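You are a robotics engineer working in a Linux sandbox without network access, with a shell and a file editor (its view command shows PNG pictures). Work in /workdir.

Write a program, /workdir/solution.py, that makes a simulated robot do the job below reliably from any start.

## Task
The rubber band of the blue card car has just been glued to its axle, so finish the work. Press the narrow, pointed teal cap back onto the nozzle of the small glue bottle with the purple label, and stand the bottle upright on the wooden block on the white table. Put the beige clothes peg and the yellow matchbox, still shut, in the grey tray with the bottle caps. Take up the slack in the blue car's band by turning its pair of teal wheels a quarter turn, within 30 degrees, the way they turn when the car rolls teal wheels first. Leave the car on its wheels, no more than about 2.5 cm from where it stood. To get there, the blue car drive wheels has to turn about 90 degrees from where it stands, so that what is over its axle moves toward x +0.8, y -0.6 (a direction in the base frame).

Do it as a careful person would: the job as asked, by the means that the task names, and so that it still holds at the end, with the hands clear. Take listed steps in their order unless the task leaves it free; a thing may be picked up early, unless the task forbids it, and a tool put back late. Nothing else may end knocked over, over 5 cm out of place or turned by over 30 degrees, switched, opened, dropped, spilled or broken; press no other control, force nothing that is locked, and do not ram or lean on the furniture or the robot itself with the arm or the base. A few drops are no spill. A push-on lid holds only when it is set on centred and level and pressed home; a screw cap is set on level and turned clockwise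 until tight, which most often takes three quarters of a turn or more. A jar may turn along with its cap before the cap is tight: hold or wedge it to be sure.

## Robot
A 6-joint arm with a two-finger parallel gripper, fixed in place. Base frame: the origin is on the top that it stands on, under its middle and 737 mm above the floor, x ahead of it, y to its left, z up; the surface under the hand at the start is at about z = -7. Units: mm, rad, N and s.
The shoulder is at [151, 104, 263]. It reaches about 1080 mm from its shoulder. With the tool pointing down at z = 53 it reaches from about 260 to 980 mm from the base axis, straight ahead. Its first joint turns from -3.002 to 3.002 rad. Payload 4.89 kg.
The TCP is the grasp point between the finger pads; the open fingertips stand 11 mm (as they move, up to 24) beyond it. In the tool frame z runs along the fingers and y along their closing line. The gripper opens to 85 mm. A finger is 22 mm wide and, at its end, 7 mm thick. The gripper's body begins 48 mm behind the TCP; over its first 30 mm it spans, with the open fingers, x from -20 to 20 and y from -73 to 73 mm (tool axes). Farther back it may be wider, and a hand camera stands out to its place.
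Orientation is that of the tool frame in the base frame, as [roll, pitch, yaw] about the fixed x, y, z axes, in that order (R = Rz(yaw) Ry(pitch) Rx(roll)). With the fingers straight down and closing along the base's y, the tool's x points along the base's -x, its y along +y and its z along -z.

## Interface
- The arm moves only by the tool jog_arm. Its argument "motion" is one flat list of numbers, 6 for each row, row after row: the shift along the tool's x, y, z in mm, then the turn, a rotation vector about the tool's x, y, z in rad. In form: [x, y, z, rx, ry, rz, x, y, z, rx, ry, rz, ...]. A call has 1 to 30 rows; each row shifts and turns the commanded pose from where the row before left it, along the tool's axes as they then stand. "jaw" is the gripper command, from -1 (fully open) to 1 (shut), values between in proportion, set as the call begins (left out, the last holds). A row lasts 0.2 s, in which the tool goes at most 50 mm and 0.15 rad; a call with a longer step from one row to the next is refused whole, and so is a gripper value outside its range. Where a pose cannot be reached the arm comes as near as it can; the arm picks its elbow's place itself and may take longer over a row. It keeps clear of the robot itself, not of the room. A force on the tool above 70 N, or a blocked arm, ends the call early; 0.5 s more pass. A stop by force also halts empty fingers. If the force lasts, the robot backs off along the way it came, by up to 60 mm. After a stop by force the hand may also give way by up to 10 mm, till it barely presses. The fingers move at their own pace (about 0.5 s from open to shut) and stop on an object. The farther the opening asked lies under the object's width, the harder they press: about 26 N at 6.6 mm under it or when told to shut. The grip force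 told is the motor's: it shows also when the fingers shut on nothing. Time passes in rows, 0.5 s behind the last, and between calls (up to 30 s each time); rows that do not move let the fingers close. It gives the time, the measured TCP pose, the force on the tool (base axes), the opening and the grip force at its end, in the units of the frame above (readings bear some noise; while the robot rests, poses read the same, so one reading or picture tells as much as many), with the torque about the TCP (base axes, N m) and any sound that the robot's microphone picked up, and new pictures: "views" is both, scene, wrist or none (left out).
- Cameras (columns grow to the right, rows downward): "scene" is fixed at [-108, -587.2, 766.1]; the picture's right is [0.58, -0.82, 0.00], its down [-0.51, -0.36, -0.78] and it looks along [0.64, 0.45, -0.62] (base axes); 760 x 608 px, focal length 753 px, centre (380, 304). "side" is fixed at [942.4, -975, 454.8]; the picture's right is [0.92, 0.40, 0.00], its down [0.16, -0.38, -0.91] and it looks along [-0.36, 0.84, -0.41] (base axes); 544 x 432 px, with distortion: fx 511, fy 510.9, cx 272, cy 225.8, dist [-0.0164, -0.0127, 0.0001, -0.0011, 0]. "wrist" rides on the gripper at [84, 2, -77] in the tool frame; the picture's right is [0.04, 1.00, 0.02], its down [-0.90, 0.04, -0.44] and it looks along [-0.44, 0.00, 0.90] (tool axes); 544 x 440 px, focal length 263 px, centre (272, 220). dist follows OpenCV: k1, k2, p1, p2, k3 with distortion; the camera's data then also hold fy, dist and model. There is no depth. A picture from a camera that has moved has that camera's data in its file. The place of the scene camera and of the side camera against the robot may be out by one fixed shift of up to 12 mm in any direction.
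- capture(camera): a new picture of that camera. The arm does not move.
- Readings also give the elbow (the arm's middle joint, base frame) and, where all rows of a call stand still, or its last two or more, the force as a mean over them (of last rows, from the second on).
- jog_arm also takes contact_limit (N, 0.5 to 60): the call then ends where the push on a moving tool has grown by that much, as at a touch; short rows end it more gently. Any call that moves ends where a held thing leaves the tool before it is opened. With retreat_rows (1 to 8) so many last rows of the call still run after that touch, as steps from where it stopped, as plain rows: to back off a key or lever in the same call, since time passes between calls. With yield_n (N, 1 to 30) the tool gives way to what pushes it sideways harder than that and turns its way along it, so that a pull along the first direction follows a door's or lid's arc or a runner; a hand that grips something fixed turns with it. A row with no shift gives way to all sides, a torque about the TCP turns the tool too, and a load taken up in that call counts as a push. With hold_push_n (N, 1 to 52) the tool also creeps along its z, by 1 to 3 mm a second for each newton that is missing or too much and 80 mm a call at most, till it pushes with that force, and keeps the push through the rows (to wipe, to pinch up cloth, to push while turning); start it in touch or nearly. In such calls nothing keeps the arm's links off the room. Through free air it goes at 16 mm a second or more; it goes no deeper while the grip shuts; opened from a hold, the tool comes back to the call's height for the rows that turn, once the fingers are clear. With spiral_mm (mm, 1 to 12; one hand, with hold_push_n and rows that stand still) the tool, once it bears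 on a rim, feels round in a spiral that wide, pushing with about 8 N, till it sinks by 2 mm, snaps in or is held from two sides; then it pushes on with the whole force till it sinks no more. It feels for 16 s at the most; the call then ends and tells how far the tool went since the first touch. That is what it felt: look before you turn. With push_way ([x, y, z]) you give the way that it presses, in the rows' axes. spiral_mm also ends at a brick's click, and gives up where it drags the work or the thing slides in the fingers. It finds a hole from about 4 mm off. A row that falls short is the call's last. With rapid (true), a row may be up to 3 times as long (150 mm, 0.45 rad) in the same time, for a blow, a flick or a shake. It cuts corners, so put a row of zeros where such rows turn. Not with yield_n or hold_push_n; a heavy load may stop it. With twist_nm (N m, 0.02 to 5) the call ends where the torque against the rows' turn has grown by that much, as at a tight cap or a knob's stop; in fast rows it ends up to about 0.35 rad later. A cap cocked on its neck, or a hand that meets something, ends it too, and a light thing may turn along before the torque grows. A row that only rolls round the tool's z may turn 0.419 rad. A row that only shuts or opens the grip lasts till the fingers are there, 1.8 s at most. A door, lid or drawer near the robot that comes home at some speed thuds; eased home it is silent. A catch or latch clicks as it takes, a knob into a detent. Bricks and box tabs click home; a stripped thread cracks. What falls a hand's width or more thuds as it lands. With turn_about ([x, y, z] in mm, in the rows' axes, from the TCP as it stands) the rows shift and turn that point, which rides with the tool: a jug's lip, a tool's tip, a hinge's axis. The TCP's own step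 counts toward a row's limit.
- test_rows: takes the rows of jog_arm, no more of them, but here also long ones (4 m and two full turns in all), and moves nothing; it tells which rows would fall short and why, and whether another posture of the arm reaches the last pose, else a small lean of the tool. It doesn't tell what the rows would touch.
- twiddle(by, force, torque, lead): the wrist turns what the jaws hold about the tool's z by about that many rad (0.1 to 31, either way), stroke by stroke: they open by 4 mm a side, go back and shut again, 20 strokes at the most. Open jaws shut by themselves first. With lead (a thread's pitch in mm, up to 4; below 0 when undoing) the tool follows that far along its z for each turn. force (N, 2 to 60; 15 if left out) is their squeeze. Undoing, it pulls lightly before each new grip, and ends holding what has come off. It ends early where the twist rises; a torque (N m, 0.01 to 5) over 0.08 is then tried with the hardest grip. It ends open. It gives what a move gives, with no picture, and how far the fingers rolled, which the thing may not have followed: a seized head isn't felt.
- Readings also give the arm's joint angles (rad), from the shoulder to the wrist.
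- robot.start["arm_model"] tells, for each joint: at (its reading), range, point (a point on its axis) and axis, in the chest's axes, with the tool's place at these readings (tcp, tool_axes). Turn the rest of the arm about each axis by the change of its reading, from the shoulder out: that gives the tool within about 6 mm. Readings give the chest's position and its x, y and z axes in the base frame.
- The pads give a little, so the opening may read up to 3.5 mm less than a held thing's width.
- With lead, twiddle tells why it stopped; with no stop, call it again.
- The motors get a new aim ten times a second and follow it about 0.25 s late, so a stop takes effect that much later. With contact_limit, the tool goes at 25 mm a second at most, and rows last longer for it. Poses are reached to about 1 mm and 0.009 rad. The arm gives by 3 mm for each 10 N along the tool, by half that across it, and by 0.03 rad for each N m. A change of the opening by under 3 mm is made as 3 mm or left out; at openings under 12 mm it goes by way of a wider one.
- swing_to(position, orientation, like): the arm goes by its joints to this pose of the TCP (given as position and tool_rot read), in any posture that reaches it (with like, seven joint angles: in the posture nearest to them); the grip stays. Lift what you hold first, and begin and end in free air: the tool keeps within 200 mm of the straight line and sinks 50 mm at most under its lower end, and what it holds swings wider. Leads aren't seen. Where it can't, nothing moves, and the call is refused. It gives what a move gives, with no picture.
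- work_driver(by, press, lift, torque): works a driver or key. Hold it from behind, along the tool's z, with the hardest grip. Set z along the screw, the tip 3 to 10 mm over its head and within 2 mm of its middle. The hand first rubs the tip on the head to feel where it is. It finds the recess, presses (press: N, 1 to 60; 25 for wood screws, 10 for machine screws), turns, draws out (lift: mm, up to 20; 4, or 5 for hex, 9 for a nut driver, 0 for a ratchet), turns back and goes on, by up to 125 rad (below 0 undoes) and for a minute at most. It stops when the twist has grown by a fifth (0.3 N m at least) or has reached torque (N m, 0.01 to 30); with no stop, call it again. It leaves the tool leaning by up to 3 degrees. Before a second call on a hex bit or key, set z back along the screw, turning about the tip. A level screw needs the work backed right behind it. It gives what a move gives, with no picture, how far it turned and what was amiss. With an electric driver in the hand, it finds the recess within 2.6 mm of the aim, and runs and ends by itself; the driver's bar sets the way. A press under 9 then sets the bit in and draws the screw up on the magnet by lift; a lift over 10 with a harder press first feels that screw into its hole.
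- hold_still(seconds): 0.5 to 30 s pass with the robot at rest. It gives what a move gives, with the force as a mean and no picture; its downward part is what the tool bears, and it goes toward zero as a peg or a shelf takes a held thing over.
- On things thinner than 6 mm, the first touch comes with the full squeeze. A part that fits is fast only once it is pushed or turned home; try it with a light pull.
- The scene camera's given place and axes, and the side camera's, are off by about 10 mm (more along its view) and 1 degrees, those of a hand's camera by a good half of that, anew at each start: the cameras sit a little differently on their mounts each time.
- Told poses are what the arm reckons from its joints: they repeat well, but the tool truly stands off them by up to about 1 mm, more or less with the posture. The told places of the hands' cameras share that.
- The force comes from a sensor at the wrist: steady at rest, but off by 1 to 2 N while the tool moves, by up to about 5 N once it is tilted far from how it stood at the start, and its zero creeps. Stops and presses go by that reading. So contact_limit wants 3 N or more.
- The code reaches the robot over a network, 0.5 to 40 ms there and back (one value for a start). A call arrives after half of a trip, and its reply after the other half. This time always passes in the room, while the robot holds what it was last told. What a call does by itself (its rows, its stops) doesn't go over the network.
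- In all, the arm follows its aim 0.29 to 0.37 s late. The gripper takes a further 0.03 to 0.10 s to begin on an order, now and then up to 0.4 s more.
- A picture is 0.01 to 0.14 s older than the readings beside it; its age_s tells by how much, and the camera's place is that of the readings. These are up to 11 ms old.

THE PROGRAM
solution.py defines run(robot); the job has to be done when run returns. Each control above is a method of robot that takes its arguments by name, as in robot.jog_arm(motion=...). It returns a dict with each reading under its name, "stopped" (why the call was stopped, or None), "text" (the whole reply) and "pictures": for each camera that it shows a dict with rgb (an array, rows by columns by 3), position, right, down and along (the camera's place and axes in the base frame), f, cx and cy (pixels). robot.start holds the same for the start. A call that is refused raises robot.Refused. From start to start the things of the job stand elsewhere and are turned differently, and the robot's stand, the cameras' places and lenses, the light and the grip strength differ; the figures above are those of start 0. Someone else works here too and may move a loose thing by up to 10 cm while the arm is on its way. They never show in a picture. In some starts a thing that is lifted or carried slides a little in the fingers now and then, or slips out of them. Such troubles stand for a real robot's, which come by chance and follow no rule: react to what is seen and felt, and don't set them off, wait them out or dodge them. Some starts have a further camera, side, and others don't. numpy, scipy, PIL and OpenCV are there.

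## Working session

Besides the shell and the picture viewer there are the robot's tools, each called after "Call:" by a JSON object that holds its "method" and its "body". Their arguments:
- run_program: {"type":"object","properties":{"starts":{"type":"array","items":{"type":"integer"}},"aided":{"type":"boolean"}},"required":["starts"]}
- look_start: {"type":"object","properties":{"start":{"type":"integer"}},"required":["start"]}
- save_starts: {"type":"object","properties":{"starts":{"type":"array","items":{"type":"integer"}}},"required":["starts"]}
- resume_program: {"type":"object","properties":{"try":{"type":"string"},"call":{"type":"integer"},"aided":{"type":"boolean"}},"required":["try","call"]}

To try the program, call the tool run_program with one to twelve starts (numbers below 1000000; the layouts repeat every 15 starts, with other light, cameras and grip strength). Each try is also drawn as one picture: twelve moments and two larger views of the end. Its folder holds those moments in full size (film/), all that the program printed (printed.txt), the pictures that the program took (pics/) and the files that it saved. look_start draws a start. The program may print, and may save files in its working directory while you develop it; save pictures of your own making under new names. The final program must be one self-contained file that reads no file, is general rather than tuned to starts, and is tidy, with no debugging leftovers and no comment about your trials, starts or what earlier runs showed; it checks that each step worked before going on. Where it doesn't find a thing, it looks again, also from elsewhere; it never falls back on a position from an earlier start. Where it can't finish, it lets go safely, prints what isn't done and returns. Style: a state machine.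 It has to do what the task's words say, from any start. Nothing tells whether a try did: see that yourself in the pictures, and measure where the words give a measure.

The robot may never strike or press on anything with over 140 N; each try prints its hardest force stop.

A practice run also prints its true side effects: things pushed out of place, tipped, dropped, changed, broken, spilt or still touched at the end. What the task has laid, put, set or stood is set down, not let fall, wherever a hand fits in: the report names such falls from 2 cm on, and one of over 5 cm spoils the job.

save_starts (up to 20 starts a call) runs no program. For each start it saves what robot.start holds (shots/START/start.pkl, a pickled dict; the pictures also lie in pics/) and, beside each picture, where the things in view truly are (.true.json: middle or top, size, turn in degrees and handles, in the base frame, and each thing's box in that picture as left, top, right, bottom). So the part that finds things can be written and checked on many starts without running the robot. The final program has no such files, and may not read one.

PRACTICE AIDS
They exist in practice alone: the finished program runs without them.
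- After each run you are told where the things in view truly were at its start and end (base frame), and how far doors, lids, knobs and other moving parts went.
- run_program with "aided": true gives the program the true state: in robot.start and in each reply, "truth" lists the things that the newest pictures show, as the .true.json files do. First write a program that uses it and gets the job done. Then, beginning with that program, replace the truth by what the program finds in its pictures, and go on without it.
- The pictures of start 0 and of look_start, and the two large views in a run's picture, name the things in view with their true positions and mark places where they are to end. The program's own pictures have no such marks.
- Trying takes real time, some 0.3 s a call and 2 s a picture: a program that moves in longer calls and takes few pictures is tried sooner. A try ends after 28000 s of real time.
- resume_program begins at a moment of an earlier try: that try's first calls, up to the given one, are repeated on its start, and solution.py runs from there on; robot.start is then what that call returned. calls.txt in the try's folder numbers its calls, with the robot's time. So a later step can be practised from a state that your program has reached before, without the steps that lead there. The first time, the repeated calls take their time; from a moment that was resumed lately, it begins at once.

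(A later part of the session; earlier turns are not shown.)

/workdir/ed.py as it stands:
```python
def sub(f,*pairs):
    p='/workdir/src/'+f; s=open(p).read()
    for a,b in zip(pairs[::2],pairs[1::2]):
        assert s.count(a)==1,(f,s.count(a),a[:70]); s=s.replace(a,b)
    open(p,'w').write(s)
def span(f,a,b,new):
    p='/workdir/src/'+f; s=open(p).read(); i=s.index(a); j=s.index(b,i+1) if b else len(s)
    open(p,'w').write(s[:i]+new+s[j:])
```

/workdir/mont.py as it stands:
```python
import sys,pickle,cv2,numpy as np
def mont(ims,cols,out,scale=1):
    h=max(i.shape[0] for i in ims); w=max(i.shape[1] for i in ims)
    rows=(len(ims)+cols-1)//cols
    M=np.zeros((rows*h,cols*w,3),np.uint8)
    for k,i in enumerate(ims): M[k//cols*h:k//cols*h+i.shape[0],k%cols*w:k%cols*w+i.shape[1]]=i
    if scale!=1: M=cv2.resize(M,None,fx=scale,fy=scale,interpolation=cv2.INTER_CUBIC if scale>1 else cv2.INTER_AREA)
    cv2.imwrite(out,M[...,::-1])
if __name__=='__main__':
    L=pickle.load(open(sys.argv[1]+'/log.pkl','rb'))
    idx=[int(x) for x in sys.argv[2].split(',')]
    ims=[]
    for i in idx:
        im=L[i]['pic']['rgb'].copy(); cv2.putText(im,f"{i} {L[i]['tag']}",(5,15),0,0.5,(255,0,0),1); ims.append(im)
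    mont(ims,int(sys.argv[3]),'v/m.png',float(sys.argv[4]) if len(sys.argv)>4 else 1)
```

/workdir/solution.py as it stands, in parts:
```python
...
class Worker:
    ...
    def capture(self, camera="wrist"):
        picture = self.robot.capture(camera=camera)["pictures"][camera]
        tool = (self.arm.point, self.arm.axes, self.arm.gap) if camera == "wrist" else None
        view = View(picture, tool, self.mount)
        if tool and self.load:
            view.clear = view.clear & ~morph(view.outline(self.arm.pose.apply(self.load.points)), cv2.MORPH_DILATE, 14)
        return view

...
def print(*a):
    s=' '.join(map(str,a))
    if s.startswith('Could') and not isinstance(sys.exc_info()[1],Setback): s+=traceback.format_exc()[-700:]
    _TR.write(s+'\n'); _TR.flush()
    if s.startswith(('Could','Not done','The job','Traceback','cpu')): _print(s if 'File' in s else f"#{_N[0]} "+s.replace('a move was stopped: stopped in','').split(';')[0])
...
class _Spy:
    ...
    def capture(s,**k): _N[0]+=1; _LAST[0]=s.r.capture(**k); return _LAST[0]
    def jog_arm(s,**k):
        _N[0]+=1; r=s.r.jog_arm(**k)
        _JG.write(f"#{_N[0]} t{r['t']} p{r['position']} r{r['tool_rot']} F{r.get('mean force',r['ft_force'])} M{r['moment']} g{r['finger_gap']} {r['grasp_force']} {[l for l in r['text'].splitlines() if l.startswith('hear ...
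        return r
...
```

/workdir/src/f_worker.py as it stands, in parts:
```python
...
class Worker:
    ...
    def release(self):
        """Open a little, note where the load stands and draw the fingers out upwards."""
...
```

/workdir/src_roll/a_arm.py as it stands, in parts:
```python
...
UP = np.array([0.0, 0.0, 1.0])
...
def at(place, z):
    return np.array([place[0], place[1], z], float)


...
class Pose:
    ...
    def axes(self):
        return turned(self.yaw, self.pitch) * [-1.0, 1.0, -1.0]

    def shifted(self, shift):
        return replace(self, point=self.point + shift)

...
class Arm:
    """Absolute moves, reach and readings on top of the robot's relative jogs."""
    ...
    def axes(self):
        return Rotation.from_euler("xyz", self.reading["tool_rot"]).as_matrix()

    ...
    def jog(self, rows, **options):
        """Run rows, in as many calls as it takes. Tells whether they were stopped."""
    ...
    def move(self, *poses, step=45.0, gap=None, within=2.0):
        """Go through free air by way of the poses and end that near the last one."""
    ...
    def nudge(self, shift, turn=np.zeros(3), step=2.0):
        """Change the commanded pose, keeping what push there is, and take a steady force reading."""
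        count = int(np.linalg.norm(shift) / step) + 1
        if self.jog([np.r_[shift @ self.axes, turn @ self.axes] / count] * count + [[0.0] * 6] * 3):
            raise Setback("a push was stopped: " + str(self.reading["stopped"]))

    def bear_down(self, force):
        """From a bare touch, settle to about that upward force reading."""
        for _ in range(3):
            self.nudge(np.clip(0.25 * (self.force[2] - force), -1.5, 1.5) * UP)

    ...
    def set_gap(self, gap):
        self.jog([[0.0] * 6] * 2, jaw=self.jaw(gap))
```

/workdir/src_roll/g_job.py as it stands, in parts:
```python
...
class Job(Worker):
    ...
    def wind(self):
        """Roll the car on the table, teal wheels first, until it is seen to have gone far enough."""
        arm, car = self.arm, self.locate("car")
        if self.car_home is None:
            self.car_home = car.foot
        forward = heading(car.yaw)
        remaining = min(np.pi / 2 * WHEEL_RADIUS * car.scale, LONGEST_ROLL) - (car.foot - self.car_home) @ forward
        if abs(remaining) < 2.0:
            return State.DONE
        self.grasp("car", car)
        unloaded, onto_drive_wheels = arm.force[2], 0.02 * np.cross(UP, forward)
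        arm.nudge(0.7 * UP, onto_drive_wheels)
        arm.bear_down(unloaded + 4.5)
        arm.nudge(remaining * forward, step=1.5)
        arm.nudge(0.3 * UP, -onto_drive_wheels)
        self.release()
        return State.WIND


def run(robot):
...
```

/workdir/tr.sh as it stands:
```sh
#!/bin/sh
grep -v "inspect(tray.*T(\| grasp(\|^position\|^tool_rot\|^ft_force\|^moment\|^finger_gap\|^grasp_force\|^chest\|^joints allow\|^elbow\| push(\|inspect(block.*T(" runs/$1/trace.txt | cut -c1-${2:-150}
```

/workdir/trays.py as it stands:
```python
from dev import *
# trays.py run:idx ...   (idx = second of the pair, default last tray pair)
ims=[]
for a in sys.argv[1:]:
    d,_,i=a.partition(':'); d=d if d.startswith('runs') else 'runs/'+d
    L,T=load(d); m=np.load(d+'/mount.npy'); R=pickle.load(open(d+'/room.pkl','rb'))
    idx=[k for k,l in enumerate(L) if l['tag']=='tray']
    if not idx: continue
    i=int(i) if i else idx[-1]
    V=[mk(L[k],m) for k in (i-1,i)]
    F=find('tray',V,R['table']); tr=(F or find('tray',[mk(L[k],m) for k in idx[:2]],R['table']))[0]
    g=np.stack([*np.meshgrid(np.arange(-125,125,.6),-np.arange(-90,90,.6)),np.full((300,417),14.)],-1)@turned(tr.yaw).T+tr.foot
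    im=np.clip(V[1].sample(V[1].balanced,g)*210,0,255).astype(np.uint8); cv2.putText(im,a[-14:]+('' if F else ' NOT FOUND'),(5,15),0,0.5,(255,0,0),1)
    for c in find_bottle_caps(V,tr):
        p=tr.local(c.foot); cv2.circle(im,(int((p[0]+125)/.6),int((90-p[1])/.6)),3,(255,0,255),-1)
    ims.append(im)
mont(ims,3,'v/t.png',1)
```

```bash
cd /workdir && ./tr.sh 025_start76 170 | head -20; sed -n '/^#3[2-9] /p;/^#4[0-9] /p' runs/025_start76/jogs.txt; echo; sed -n '/^#3[4-9] /p;/^#4[0-9] /p' runs/025_start79/jogs.txt; python3 mont.py runs/025_start76 14,15,16,17 2
```

```text
[0 #0] survey()
  [45|10] touch_down(P([ 356.7 -166.1   20.3] y-52 p0.00)) -> 0.90 at [ 356.8 -166.1   21.2] F[ 0.2 -0.2  0.4] g0.0 
  [47|10] feel_table() -> -3.10
[68 #28] wind()
  [79|14] inspect(car, [419.3 -86.5  -3.1]) -> T([419.5 -87.3  -3. ] y-42 s0.902 m1.31 w37.9)
  [96|15] touch_down(P([ 454.5 -116.3   21.4] y-42 p-0.56)) -> -0.08 at [ 454.4 -116.1   21.3] F[ 0.7 -0.1  0.3] g65.2 
[100 #45] wind()
  [107|17] inspect(car, [419.5 -87.3  -3. ]) -> None
Could not turn the teal wheels: the car is nowhere to be seen
[154 #81] let_go()
[156 #82] wind()
  [165|39] inspect(car, [419.3 -86.5  -3.1]) -> None
Could not turn the teal wheels: the car is nowhere to be seen
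[213 #118] let_go()
[215 #119] wind()
  [223|61] inspect(car, [419.3 -86.5  -3.1]) -> None
Could not turn the teal wheels: the car is nowhere to be seen
[270 #155] let_go()
[271 #156] wind()
  [280|83] inspect(car, [419.3 -86.5  -3.1]) -> None
#33 t82.6 p[446.4,-109.2,55.2] r[-3.14,0.257,2.417] F[0.8,0.1,0.7] M[0.02,0.08,0.0] g85.1 0.0  
#35 t83.7 p[446.7,-109.3,45.2] r[-3.14,0.258,2.408] F[0.7,0.4,0.9] M[-0.02,0.07,0.0] g85.1 0.1  
#36 t85.3 p[447.2,-109.7,23.3] r[-3.14,0.265,2.417] F[0.8,0.2,1.2] M[0.01,0.08,0.0] g85.1 0.1  
#37 t86.3 p[446.4,-109.0,22.3] r[-3.139,0.257,2.408] F[1.0,0.0,1.2] M[0.04,0.12,0.0] g85.1 0.0  
#38 t87.5 p[446.4,-109.0,22.3] r[-3.139,0.257,2.408] F[1.03,0.13,0.96] M[0.01,0.09,0.0] g78.5 0.0  
#39 t88.8 p[446.4,-109.0,22.2] r[-3.139,0.257,2.408] F[1.05,0.17,0.95] M[0.0,0.1,0.0] g71.2 0.1  
#40 t90.2 p[446.4,-108.9,22.7] r[-3.139,0.257,2.408] F[1.02,0.15,1.09] M[0.02,0.1,0.0] g65.2 20.0  
#41 t94.2 p[454.3,-116.2,24.3] r[3.133,-0.561,2.415] F[0.6,-0.1,-0.5] M[0.02,0.22,0.01] g65.2 19.8  
#42 t95.0 p[455.2,-116.6,22.3] r[-3.14,-0.56,2.41] F[0.7,-0.2,-0.4] M[0.04,0.22,0.01] g65.2 19.6  
#43 t96.3 p[454.4,-116.1,21.3] r[-3.14,-0.56,2.41] F[0.7,-0.1,0.3] M[0.0,0.21,0.02] g65.2 19.6  stopped in row 3: the force on the tool changed by
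#44 t97.5 p[454.4,-116.1,21.3] r[-3.14,-0.56,2.41] F[0.51,0.0,-0.31] M[-0.01,0.19,0.01] g85.1 0.0  
#45 t99.5 p[454.2,-116.2,81.0] r[-3.14,-0.56,2.41] F[0.4,0.1,-1.2] M[0.05,0.24,0.01] g85.1 0.0  
#46 t102.7 p[424.9,-96.5,153.1] r[3.14,0.001,1.637] F[0.4,0.0,-0.1] M[0.01,0.05,-0.01] g85.1 0.1  
#48 t106.8 p[426.8,-80.1,153.5] r[3.14,0.004,-2.848] F[0.7,-0.1,0.2] M[0.01,0.1,0.01] g85.1 0.1  

#35 t86.9 p[569.4,375.7,36.9] r[3.138,0.41,-3.033] F[-0.2,1.0,-0.8] M[-0.13,-0.09,-0.03] g85.1 0.1  
#36 t88.7 p[570.4,375.8,15.0] r[-3.138,0.409,-3.023] F[0.2,1.1,-0.9] M[-0.14,-0.04,-0.03] g85.1 0.2  
#37 t89.8 p[570.4,375.8,14.9] r[3.138,0.41,-3.033] F[0.0,0.7,-1.0] M[-0.1,-0.06,-0.04] g85.1 0.1  
#38 t91.0 p[570.4,375.8,14.8] r[3.138,0.409,-3.033] F[-0.06,0.68,-0.98] M[-0.11,-0.08,-0.04] g74.9 1.7  
#39 t92.3 p[570.3,375.8,15.0] r[3.138,0.41,-3.033] F[-0.15,0.7,-0.75] M[-0.14,-0.07,-0.06] g74.9 20.2  
#40 t96.3 p[577.2,376.5,18.5] r[-3.14,-0.407,-3.026] F[-0.8,-0.4,0.1] M[0.06,-0.15,-0.02] g74.9 20.6  
#41 t97.2 p[578.4,376.7,15.1] r[-3.14,-0.407,-3.026] F[-0.9,-0.5,0.8] M[0.09,-0.16,-0.02] g74.9 20.7  
#42 t98.3 p[578.2,376.6,15.0] r[3.14,-0.412,-3.031] F[-0.8,-0.6,1.2] M[0.09,-0.18,-0.01] g74.9 20.6  stopped in row 2: the force on the tool changed by
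#43 t99.6 p[578.2,376.6,14.9] r[3.14,-0.412,-3.031] F[-0.82,-0.5,0.67] M[0.07,-0.17,0.0] g85.1 0.0  
#44 t101.6 p[578.3,376.5,75.4] r[3.14,-0.412,-3.031] F[-0.9,-1.2,0.0] M[0.14,-0.16,-0.06] g85.1 0.1  
#45 t104.4 p[541.7,369.2,151.4] r[-3.14,0.0,2.688] F[0.0,0.0,-0.3] M[0.0,-0.02,0.01] g85.1 0.1  
#47 t108.6 p[527.1,381.1,151.2] r[3.142,0.0,-1.808] F[-0.2,0.3,0.2] M[-0.05,-0.06,0.0] g85.1 0.1  
#49 t112.5 p[570.7,375.8,47.6] r[-3.14,0.374,-3.021] F[0.5,1.3,-0.7] M[-0.15,0.02,-0.04] g85.1 0.0  
```

View /workdir/v/m.png

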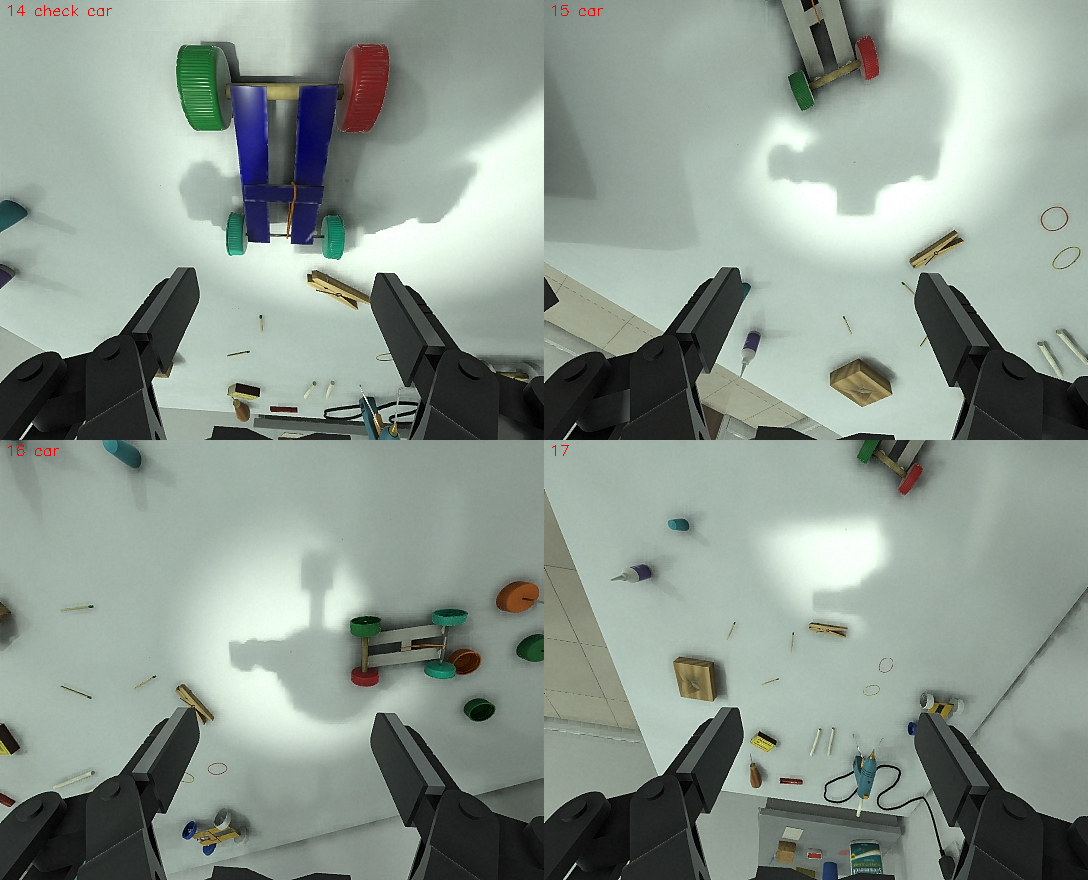

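```bash
cd /workdir && sed -n 38,48p runs/025_start76/calls.txt | cut -c1-200; cat src/a_arm.py > solution.py; cat >> solution.py <<'E'

def run(robot):
    def show(tag):
        r=robot.capture(camera='wrist')
        print(tag,r.get('t'),[(t['name'][-10:],t['centre'],t.get('tilt'),t.get('now')) for t in r['truth'] if t['name'] in('rubber band car','blue car drive wheels','blue car front wheels','beige clothes peg')])
    show('before')
    r=robot.jog_arm(motion=[0.]*12,jaw=-1.0); print(r['text'][:400])
    show('opened')
    R=Rotation.from_euler('xyz',r['tool_rot']).as_matrix()
    for i in range(3):
        r=robot.jog_arm(motion=[float(v) for v in [*(R.T@[0,0,10.]),0,0,0]]*2); show('up')
E
```

```text
38 87.5 s jog_arm
39 88.8 s jog_arm
40 90.2 s jog_arm
41 94.2 s jog_arm
42 95.0 s jog_arm
43 96.3 s jog_arm
44 97.5 s jog_arm
45 99.5 s jog_arm
46 102.7 s jog_arm
47 102.7 s capture
48 106.8 s jog_arm
```

Call:
{"method": "resume_program", "body": {"try": "025_start76", "call": 43, "aided": true}}

```text
start 76: the program ran to its end; ended at 101 s after 9 calls; force stops 0; side effects: car tipped; car was pushed out of place; car rear wheels is still touched; picture: runs/026_start76/film.png
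truly, at the start (base frame, mm): instant glue bottle middle [329.0, -340.0, 29.0], turned -114.0 degrees; wooden block top top [505.0, -427.0, 18.0], turned -37.0 degrees; beige clothes peg middle [533.0, -129.0, 2.0], turned -169.0 degrees; cap tray middle [323.0, 388.0, 7.0], turned 117.0 degrees; matchbox middle [711.0, -437.0, 4.0], turned 16.0 degrees; blue car drive wheels middle [449.0, -111.0, 11.0], turned to 0.0 degrees (shut 0.0, open 360.0); matchstick middle [468.0, -297.0, -2.0], turned -67.0 degrees; wooden block middle [505.0, -427.0, 7.0], turned -43.0 degrees; matchstick middle [588.0, -310.0, -2.0], turned -99.0 degrees; matchstick middle [540.0, -223.0, -2.0], turned -43.0 degrees; instant glue cap middle [323.0, -243.0, 11.0], turned -95.0 degrees; jaw of the beige clothes peg middle [529.0, -122.0, 2.0], turned to -0.0 degrees (shut 0.0, open 20.0); rubber band middle [437.0, -96.0, 13.0]; rubber band car middle [419.0, -87.0, 13.0], turned -43.0 degrees; matchbox tray middle [711.0, -437.0, 2.0], slid to 0.0 (shut 0.0, open 41.0); blue car front wheels middle [390.0, -62.0, 11.0], turned to 0.0 degrees (shut 0.0, open 360.0)
truly, at the end (base frame, mm): instant glue bottle middle [329.0, -340.0, 29.0], turned -114.0 degrees; wooden block top top [505.0, -427.0, 18.0], turned -37.0 degrees; beige clothes peg middle [533.0, -129.0, 2.0], turned -169.0 degrees; cap tray middle [323.0, 388.0, 7.0], turned 117.0 degrees; matchbox middle [711.0, -437.0, 4.0], turned 16.0 degrees; blue car drive wheels middle [459.0, -107.0, 76.0], turned to 105.1 degrees (shut 0.0, open 360.0); rubber band middle [452.0, -96.0, 62.0]; rubber band car middle [441.0, -93.0, 45.0], turned -43.0 degrees; blue car front wheels middle [426.0, -81.0, 12.0], turned to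 214.9 degrees (shut 0.0, open 360.0); jaw of the beige clothes peg middle [529.0, -122.0, 2.0], turned to -0.0 degrees (shut 0.0, open 20.0); matchstick middle [540.0, -223.0, -2.0], turned -43.0 degrees; instant glue cap middle [323.0, -243.0, 11.0], turned -95.0 degrees; matchstick middle [468.0, -297.0, -2.0], turned -67.0 degrees; rubber band middle [669.0, -112.0, -2.0]; pierced orange bottle cap middle [403.0, 112.0, 3.0], turned -45.0 degrees; matchstick middle [588.0, -310.0, -2.0], turned -99.0 degrees
truly, parts that move: blue car drive wheels turns from 0 (shut) to 360 (open) degrees: 0 at the start, 0 to 105.1 on the way, 105.1 at the end; jaw of the beige clothes peg turns from 0 (shut) to 20 (open) degrees: -0 at the start, -0 to -0 on the way, -0 at the end; matchbox tray slides from 0 (shut) to 41 (open) mm: 0 at the start, 0 to 0 on the way, 0 at the end; blue car front wheels turns from 0 (shut) to 360 (open) degrees: 0 at the start, -0.4 to 215 on the way, 214.9 at the end
before None [('lothes peg', [533.0, -129.0, 2.0], 0, None), ('ive wheels', [449.0, -112.0, 11.0], None, 47.0), ('r band car', [419.0, -88.0, 13.0], 0, None), ('ont wheels', [390.0, -64.0, 12.0], None, 3.6)]
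t: 97.5
position: [454.3, -116.3, 21.3]
tool_rot: [-3.14, -0.56, 2.41]
ft_force: [0.5, 0.1, -0.5]
mean force: [0.51, 0.01, -0.32]
moment: [-0.01, 0.21, 0.02]
finger_gap: 85.1
grasp_force: 0.0
joint angles: [-0.646, 0.578, 0.0, 2.04, 2.059, 1.527, 0.072]
elbow: [250.0, -134.0, 619.0]
joints allow a turn about the tool's z of: [2.967, -3.142]
chest position: [-0.1, -0.1, 263.1]
chest axes: [[1.0, 0.
opened None [('lothes peg', [533.0, -129.0, 2.0], 0, None), ('ive wheels', [459.0, -107.0, 16.0], None, 51.0), ('r band car', [429.0, -82.0, 16.0], 4, None), ('ont wheels', [400.0, -58.0, 11.0], None, 19.1)]
up None [('lothes peg', [533.0, -129.0, 2.0], 0, None), ('ive wheels', [459.0, -106.0, 36.0], None, 66.3), ('r band car', [430.0, -83.0, 25.0], 19, None), ('ont wheels', [402.0, -60.0, 12.0], None, 47.8)]
up None [('lothes peg', [533.0, -129.0, 2.0], 0, None), ('ive wheels', [459.0, -107.0, 56.0], None, 83.0), ('r band car', [434.0, -86.0, 35.0], 36, None), ('ont wheels', [410.0, -67.0, 12.0], None, 108.2)]
up None [('lothes peg', [533.0, -129.0, 2.0], 0, None), ('ive wheels', [459.0, -107.0, 76.0], None, 105.1), ('r band car', [441.0, -93.0, 45.0], 58, None), ('ont wheels', [426.0, -81.0, 12.0], None, 214.9)]
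```

```bash
cd /workdir && cat src/a_arm.py > solution.py; cat >> solution.py <<'E'

def run(robot):
    robot.start.setdefault('arm_model',None)
    arm=Arm.__new__(Arm); arm.robot=robot; arm.reading=robot.start; arm.sounds=[]; arm.pivot=np.array([60.,0,263]); arm.side_offset=104.; arm.hand_length=250.
    def wheels():
        r=robot.capture(camera='wrist')
        return next(np.array(t['centre']) for t in r['truth'] if t['name']=='blue car drive wheels')
    home=arm.pose; w0=wheels()
    for dz in (-5,-4,-3,-2,2,1.3,-1,0.6,0,-0.5):
        w=wheels()
        arm.move(home.shifted(home.axes[:,2]*dz+at(w-w0,0)),step=5.,within=0.6)
        for g in (78,71,62.9): arm.set_gap(g)
        g,s=arm.gap,arm.squeeze
        arm.jog([[0.]*6]*10)
        arm.set_gap(85.)
        d=wheels()-w
        print(dz,g,s,d)
        if np.linalg.norm(d)>6:
            print('stuck'); break
E
```

```text
(no output)
```

Call:
{"method": "resume_program", "body": {"try": "025_start76", "call": 37, "aided": true}}

```text
start 76: the program ran to its end; ended at 104 s after 17 calls; force stops 0; side effects: the hand isn't clear of car rear wheels; picture: runs/027_start76/film.png
truly, at the start (base frame, mm): instant glue bottle middle [329.0, -340.0, 29.0], turned -114.0 degrees; wooden block top top [505.0, -427.0, 18.0], turned -37.0 degrees; beige clothes peg middle [533.0, -129.0, 2.0], turned -169.0 degrees; cap tray middle [323.0, 388.0, 7.0], turned 117.0 degrees; matchbox middle [711.0, -437.0, 4.0], turned 16.0 degrees; blue car drive wheels middle [449.0, -111.0, 11.0], turned to 0.0 degrees (shut 0.0, open 360.0); matchstick middle [468.0, -297.0, -2.0], turned -67.0 degrees; wooden block middle [505.0, -427.0, 7.0], turned -43.0 degrees; matchstick middle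 [588.0, -310.0, -2.0], turned -99.0 degrees; matchstick middle [540.0, -223.0, -2.0], turned -43.0 degrees; instant glue cap middle [323.0, -243.0, 11.0], turned -95.0 degrees; jaw of the beige clothes peg middle [529.0, -122.0, 2.0], turned to -0.0 degrees (shut 0.0, open 20.0); rubber band middle [437.0, -96.0, 13.0]; rubber band car middle [419.0, -87.0, 13.0], turned -43.0 degrees; matchbox tray middle [711.0, -437.0, 2.0], slid to 0.0 (shut 0.0, open 41.0); blue car front wheels middle [390.0, -62.0, 11.0], turned to 0.0 degrees (shut 0.0, open 360.0)
truly, at the end (base frame, mm): instant glue bottle middle [329.0, -340.0, 29.0], turned -114.0 degrees; wooden block top top [505.0, -427.0, 18.0], turned -37.0 degrees; beige clothes peg middle [533.0, -129.0, 2.0], turned -169.0 degrees; cap tray middle [323.0, 388.0, 7.0], turned 117.0 degrees; matchbox middle [711.0, -437.0, 4.0], turned 16.0 degrees; blue car drive wheels middle [452.0, -125.0, 11.0], turned to 12.7 degrees (shut 0.0, open 360.0); rubber band middle [441.0, -110.0, 13.0]; rubber band car middle [424.0, -99.0, 13.0], turned -47.0 degrees; blue car front wheels middle [397.0, -72.0, 11.0], turned to 51.3 degrees (shut 0.0, open 360.0); jaw of the beige clothes peg middle [529.0, -122.0, 2.0], turned to -0.0 degrees (shut 0.0, open 20.0); matchstick middle [540.0, -223.0, -2.0], turned -43.0 degrees; instant glue cap middle [323.0, -243.0, 11.0], turned -95.0 degrees; matchstick middle [468.0, -297.0, -2.0], turned -67.0 degrees; rubber band middle [669.0, -112.0, -2.0]; pierced orange bottle cap middle [403.0, 112.0, 3.0], turned -45.0 degrees; matchstick middle [588.0, -310.0, -2.0], turned -99.0 degrees
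truly, parts that move: blue car drive wheels turns from 0 (shut) to 360 (open) degrees: 0 at the start, -2.1 to 12.7 on the way, 12.7 at the end; jaw of the beige clothes peg turns from 0 (shut) to 20 (open) degrees: -0 at the start, -0 to -0 on the way, -0 at the end; matchbox tray slides from 0 (shut) to 41 (open) mm: 0 at the start, 0 to 0 on the way, 0 at the end; blue car front wheels turns from 0 (shut) to 360 (open) degrees: 0 at the start, -1.8 to 51.3 on the way, 51.3 at the end
-5 64.8 21.0 [0. 0. 0.]
-4 65.2 20.1 [  3. -14.   0.]
stuck
```

```bash
cd /workdir && mv src src_direct && cp -r src_roll src
python3 - <<'E'
from ed import *
sub('g_job.py','''        arm.nudge(0.7 * UP, onto_drive_wheels)
        arm.bear_down(unloaded + 4.5)
        arm.nudge(remaining * forward, step=1.5)
        arm.nudge(0.3 * UP, -onto_drive_wheels)
        self.release()
''','''        try:
            arm.nudge(0.7 * UP, onto_drive_wheels)
            arm.bear_down(unloaded + 4.5)
            arm.nudge(remaining * forward, step=1.5)
            arm.nudge(0.3 * UP, -onto_drive_wheels)
        finally:
            self.release()
''')
E
./build.sh; ./tr.sh 024_start312 170 | tail -32; python3 trays.py 024_start312 024_start304 024_start307 024_start301
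```

```text
1754 solution.py
  [266|34] spot_in_tray(L(matchbox g35.4)) -> ([238.9 497.4  -4.9], 2.37, 6.50)
  [282|36] inspect(peg, [703.3 200.2  -8.9]) -> T([704.  201.4  -9. ] y100 s0.944 m0.90 w14.3)
  [282|36] plan_grasp -> (-1.35, (P([703.1 206.3  17.9] y-80 p0.00), 32.34, 14.34))
  [295|37] spot_in_tray(L(peg g14.7)) -> ([180.4 525.9  -4.9], 1.19, 2.70)
MOVE P([178.4 520.8  47.9] y68 p-0.00) P([602.6 352.   45.9] y-30 p-0.01) t: 302.2
joint angles: [0.367, 0.712, 0.0, 1.714, 2.417, 1.571, 0.885]
stopped in row 9: the held thing left the tool; the commanded pose is now the measured one
Could not put the peg in the tray: a move was stopped: stopped in row 9: the held thing left the tool; the commanded pose is now the measured one
[302 #143] let_go()
[307 #146] stow(peg)
  [315|39] spot_in_tray(L(matchbox g35.8)) -> ([240.  499.5  -4.9], 1.18, 6.50)
  [329|41] inspect(peg, [602.7 351.9  -8.9]) -> T([652.5 299.1  -8.9] y125 s0.937 m0.89 w14.2)
  [336|43] inspect(peg, [652.5 299.1  -8.9]) -> T([652.4 299.2  -9. ] y125 s0.938 m0.86 w14.3)
  [336|43] plan_grasp -> (-1.43, (P([649.5 303.3  17.9] y-55 p0.00), 32.26, 14.26))
  [350|44] spot_in_tray(L(peg g14.7)) -> ([180.  525.   -4.9], 1.18, 3.10)
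  [366|45] touch_down(P([178.2 520.7  21.9] y68 p-0.01)) -> -0.08 at [178.1 520.5  21.8] F[ 0.4 -0.3 -0.7] g14.7 
[368 #173] stow(peg)
[375 #177] stow(matchbox)
  [381|49] spot_in_tray(L(matchbox g35.8)) -> ([239.9 499.   -4.9], 1.19, 5.90)
  [399|51] inspect(matchbox, [989.5 128.2  -8.9]) -> T([997.1 127.2  -9.2] y15 s0.938 m1.30 w34.7)
  [399|51] plan_grasp -> (0.68, (P([992.7 126.   18.4] y15 p0.20), 52.72, 34.72))
  [411|52] spot_in_tray(L(matchbox g35.7)) -> ([241.4 500.5  -4.9], 1.19, 6.50)
  [430|53] touch_down(P([239.7 496.5  22.1] y68 p0.20)) -> 6.56 at [240.1 496.6  28.7] F[0.8 0.9 0.5] g35.7 
[433 #203] stow(matchbox)
[439 #207] wind()
  [450|57] inspect(car, [564.5 177.6  -8.9]) -> T([565.2 178.3  -8.9] y-7 s0.935 m1.44 w39.3)
  [450|57] plan_grasp -> (-1.52, (P([571.2 177.6  21.2] y-7 p0.00), 57.26, 39.26))
[478 #228] wind()
  [485|60] inspect(car, [585.9 175.6  -8.7]) -> T([585.3 176.   -8.9] y-6 s0.939 m0.81 w39.5)
[485 #232] let_go()
The job is done.
cpu 73 pics 60
```

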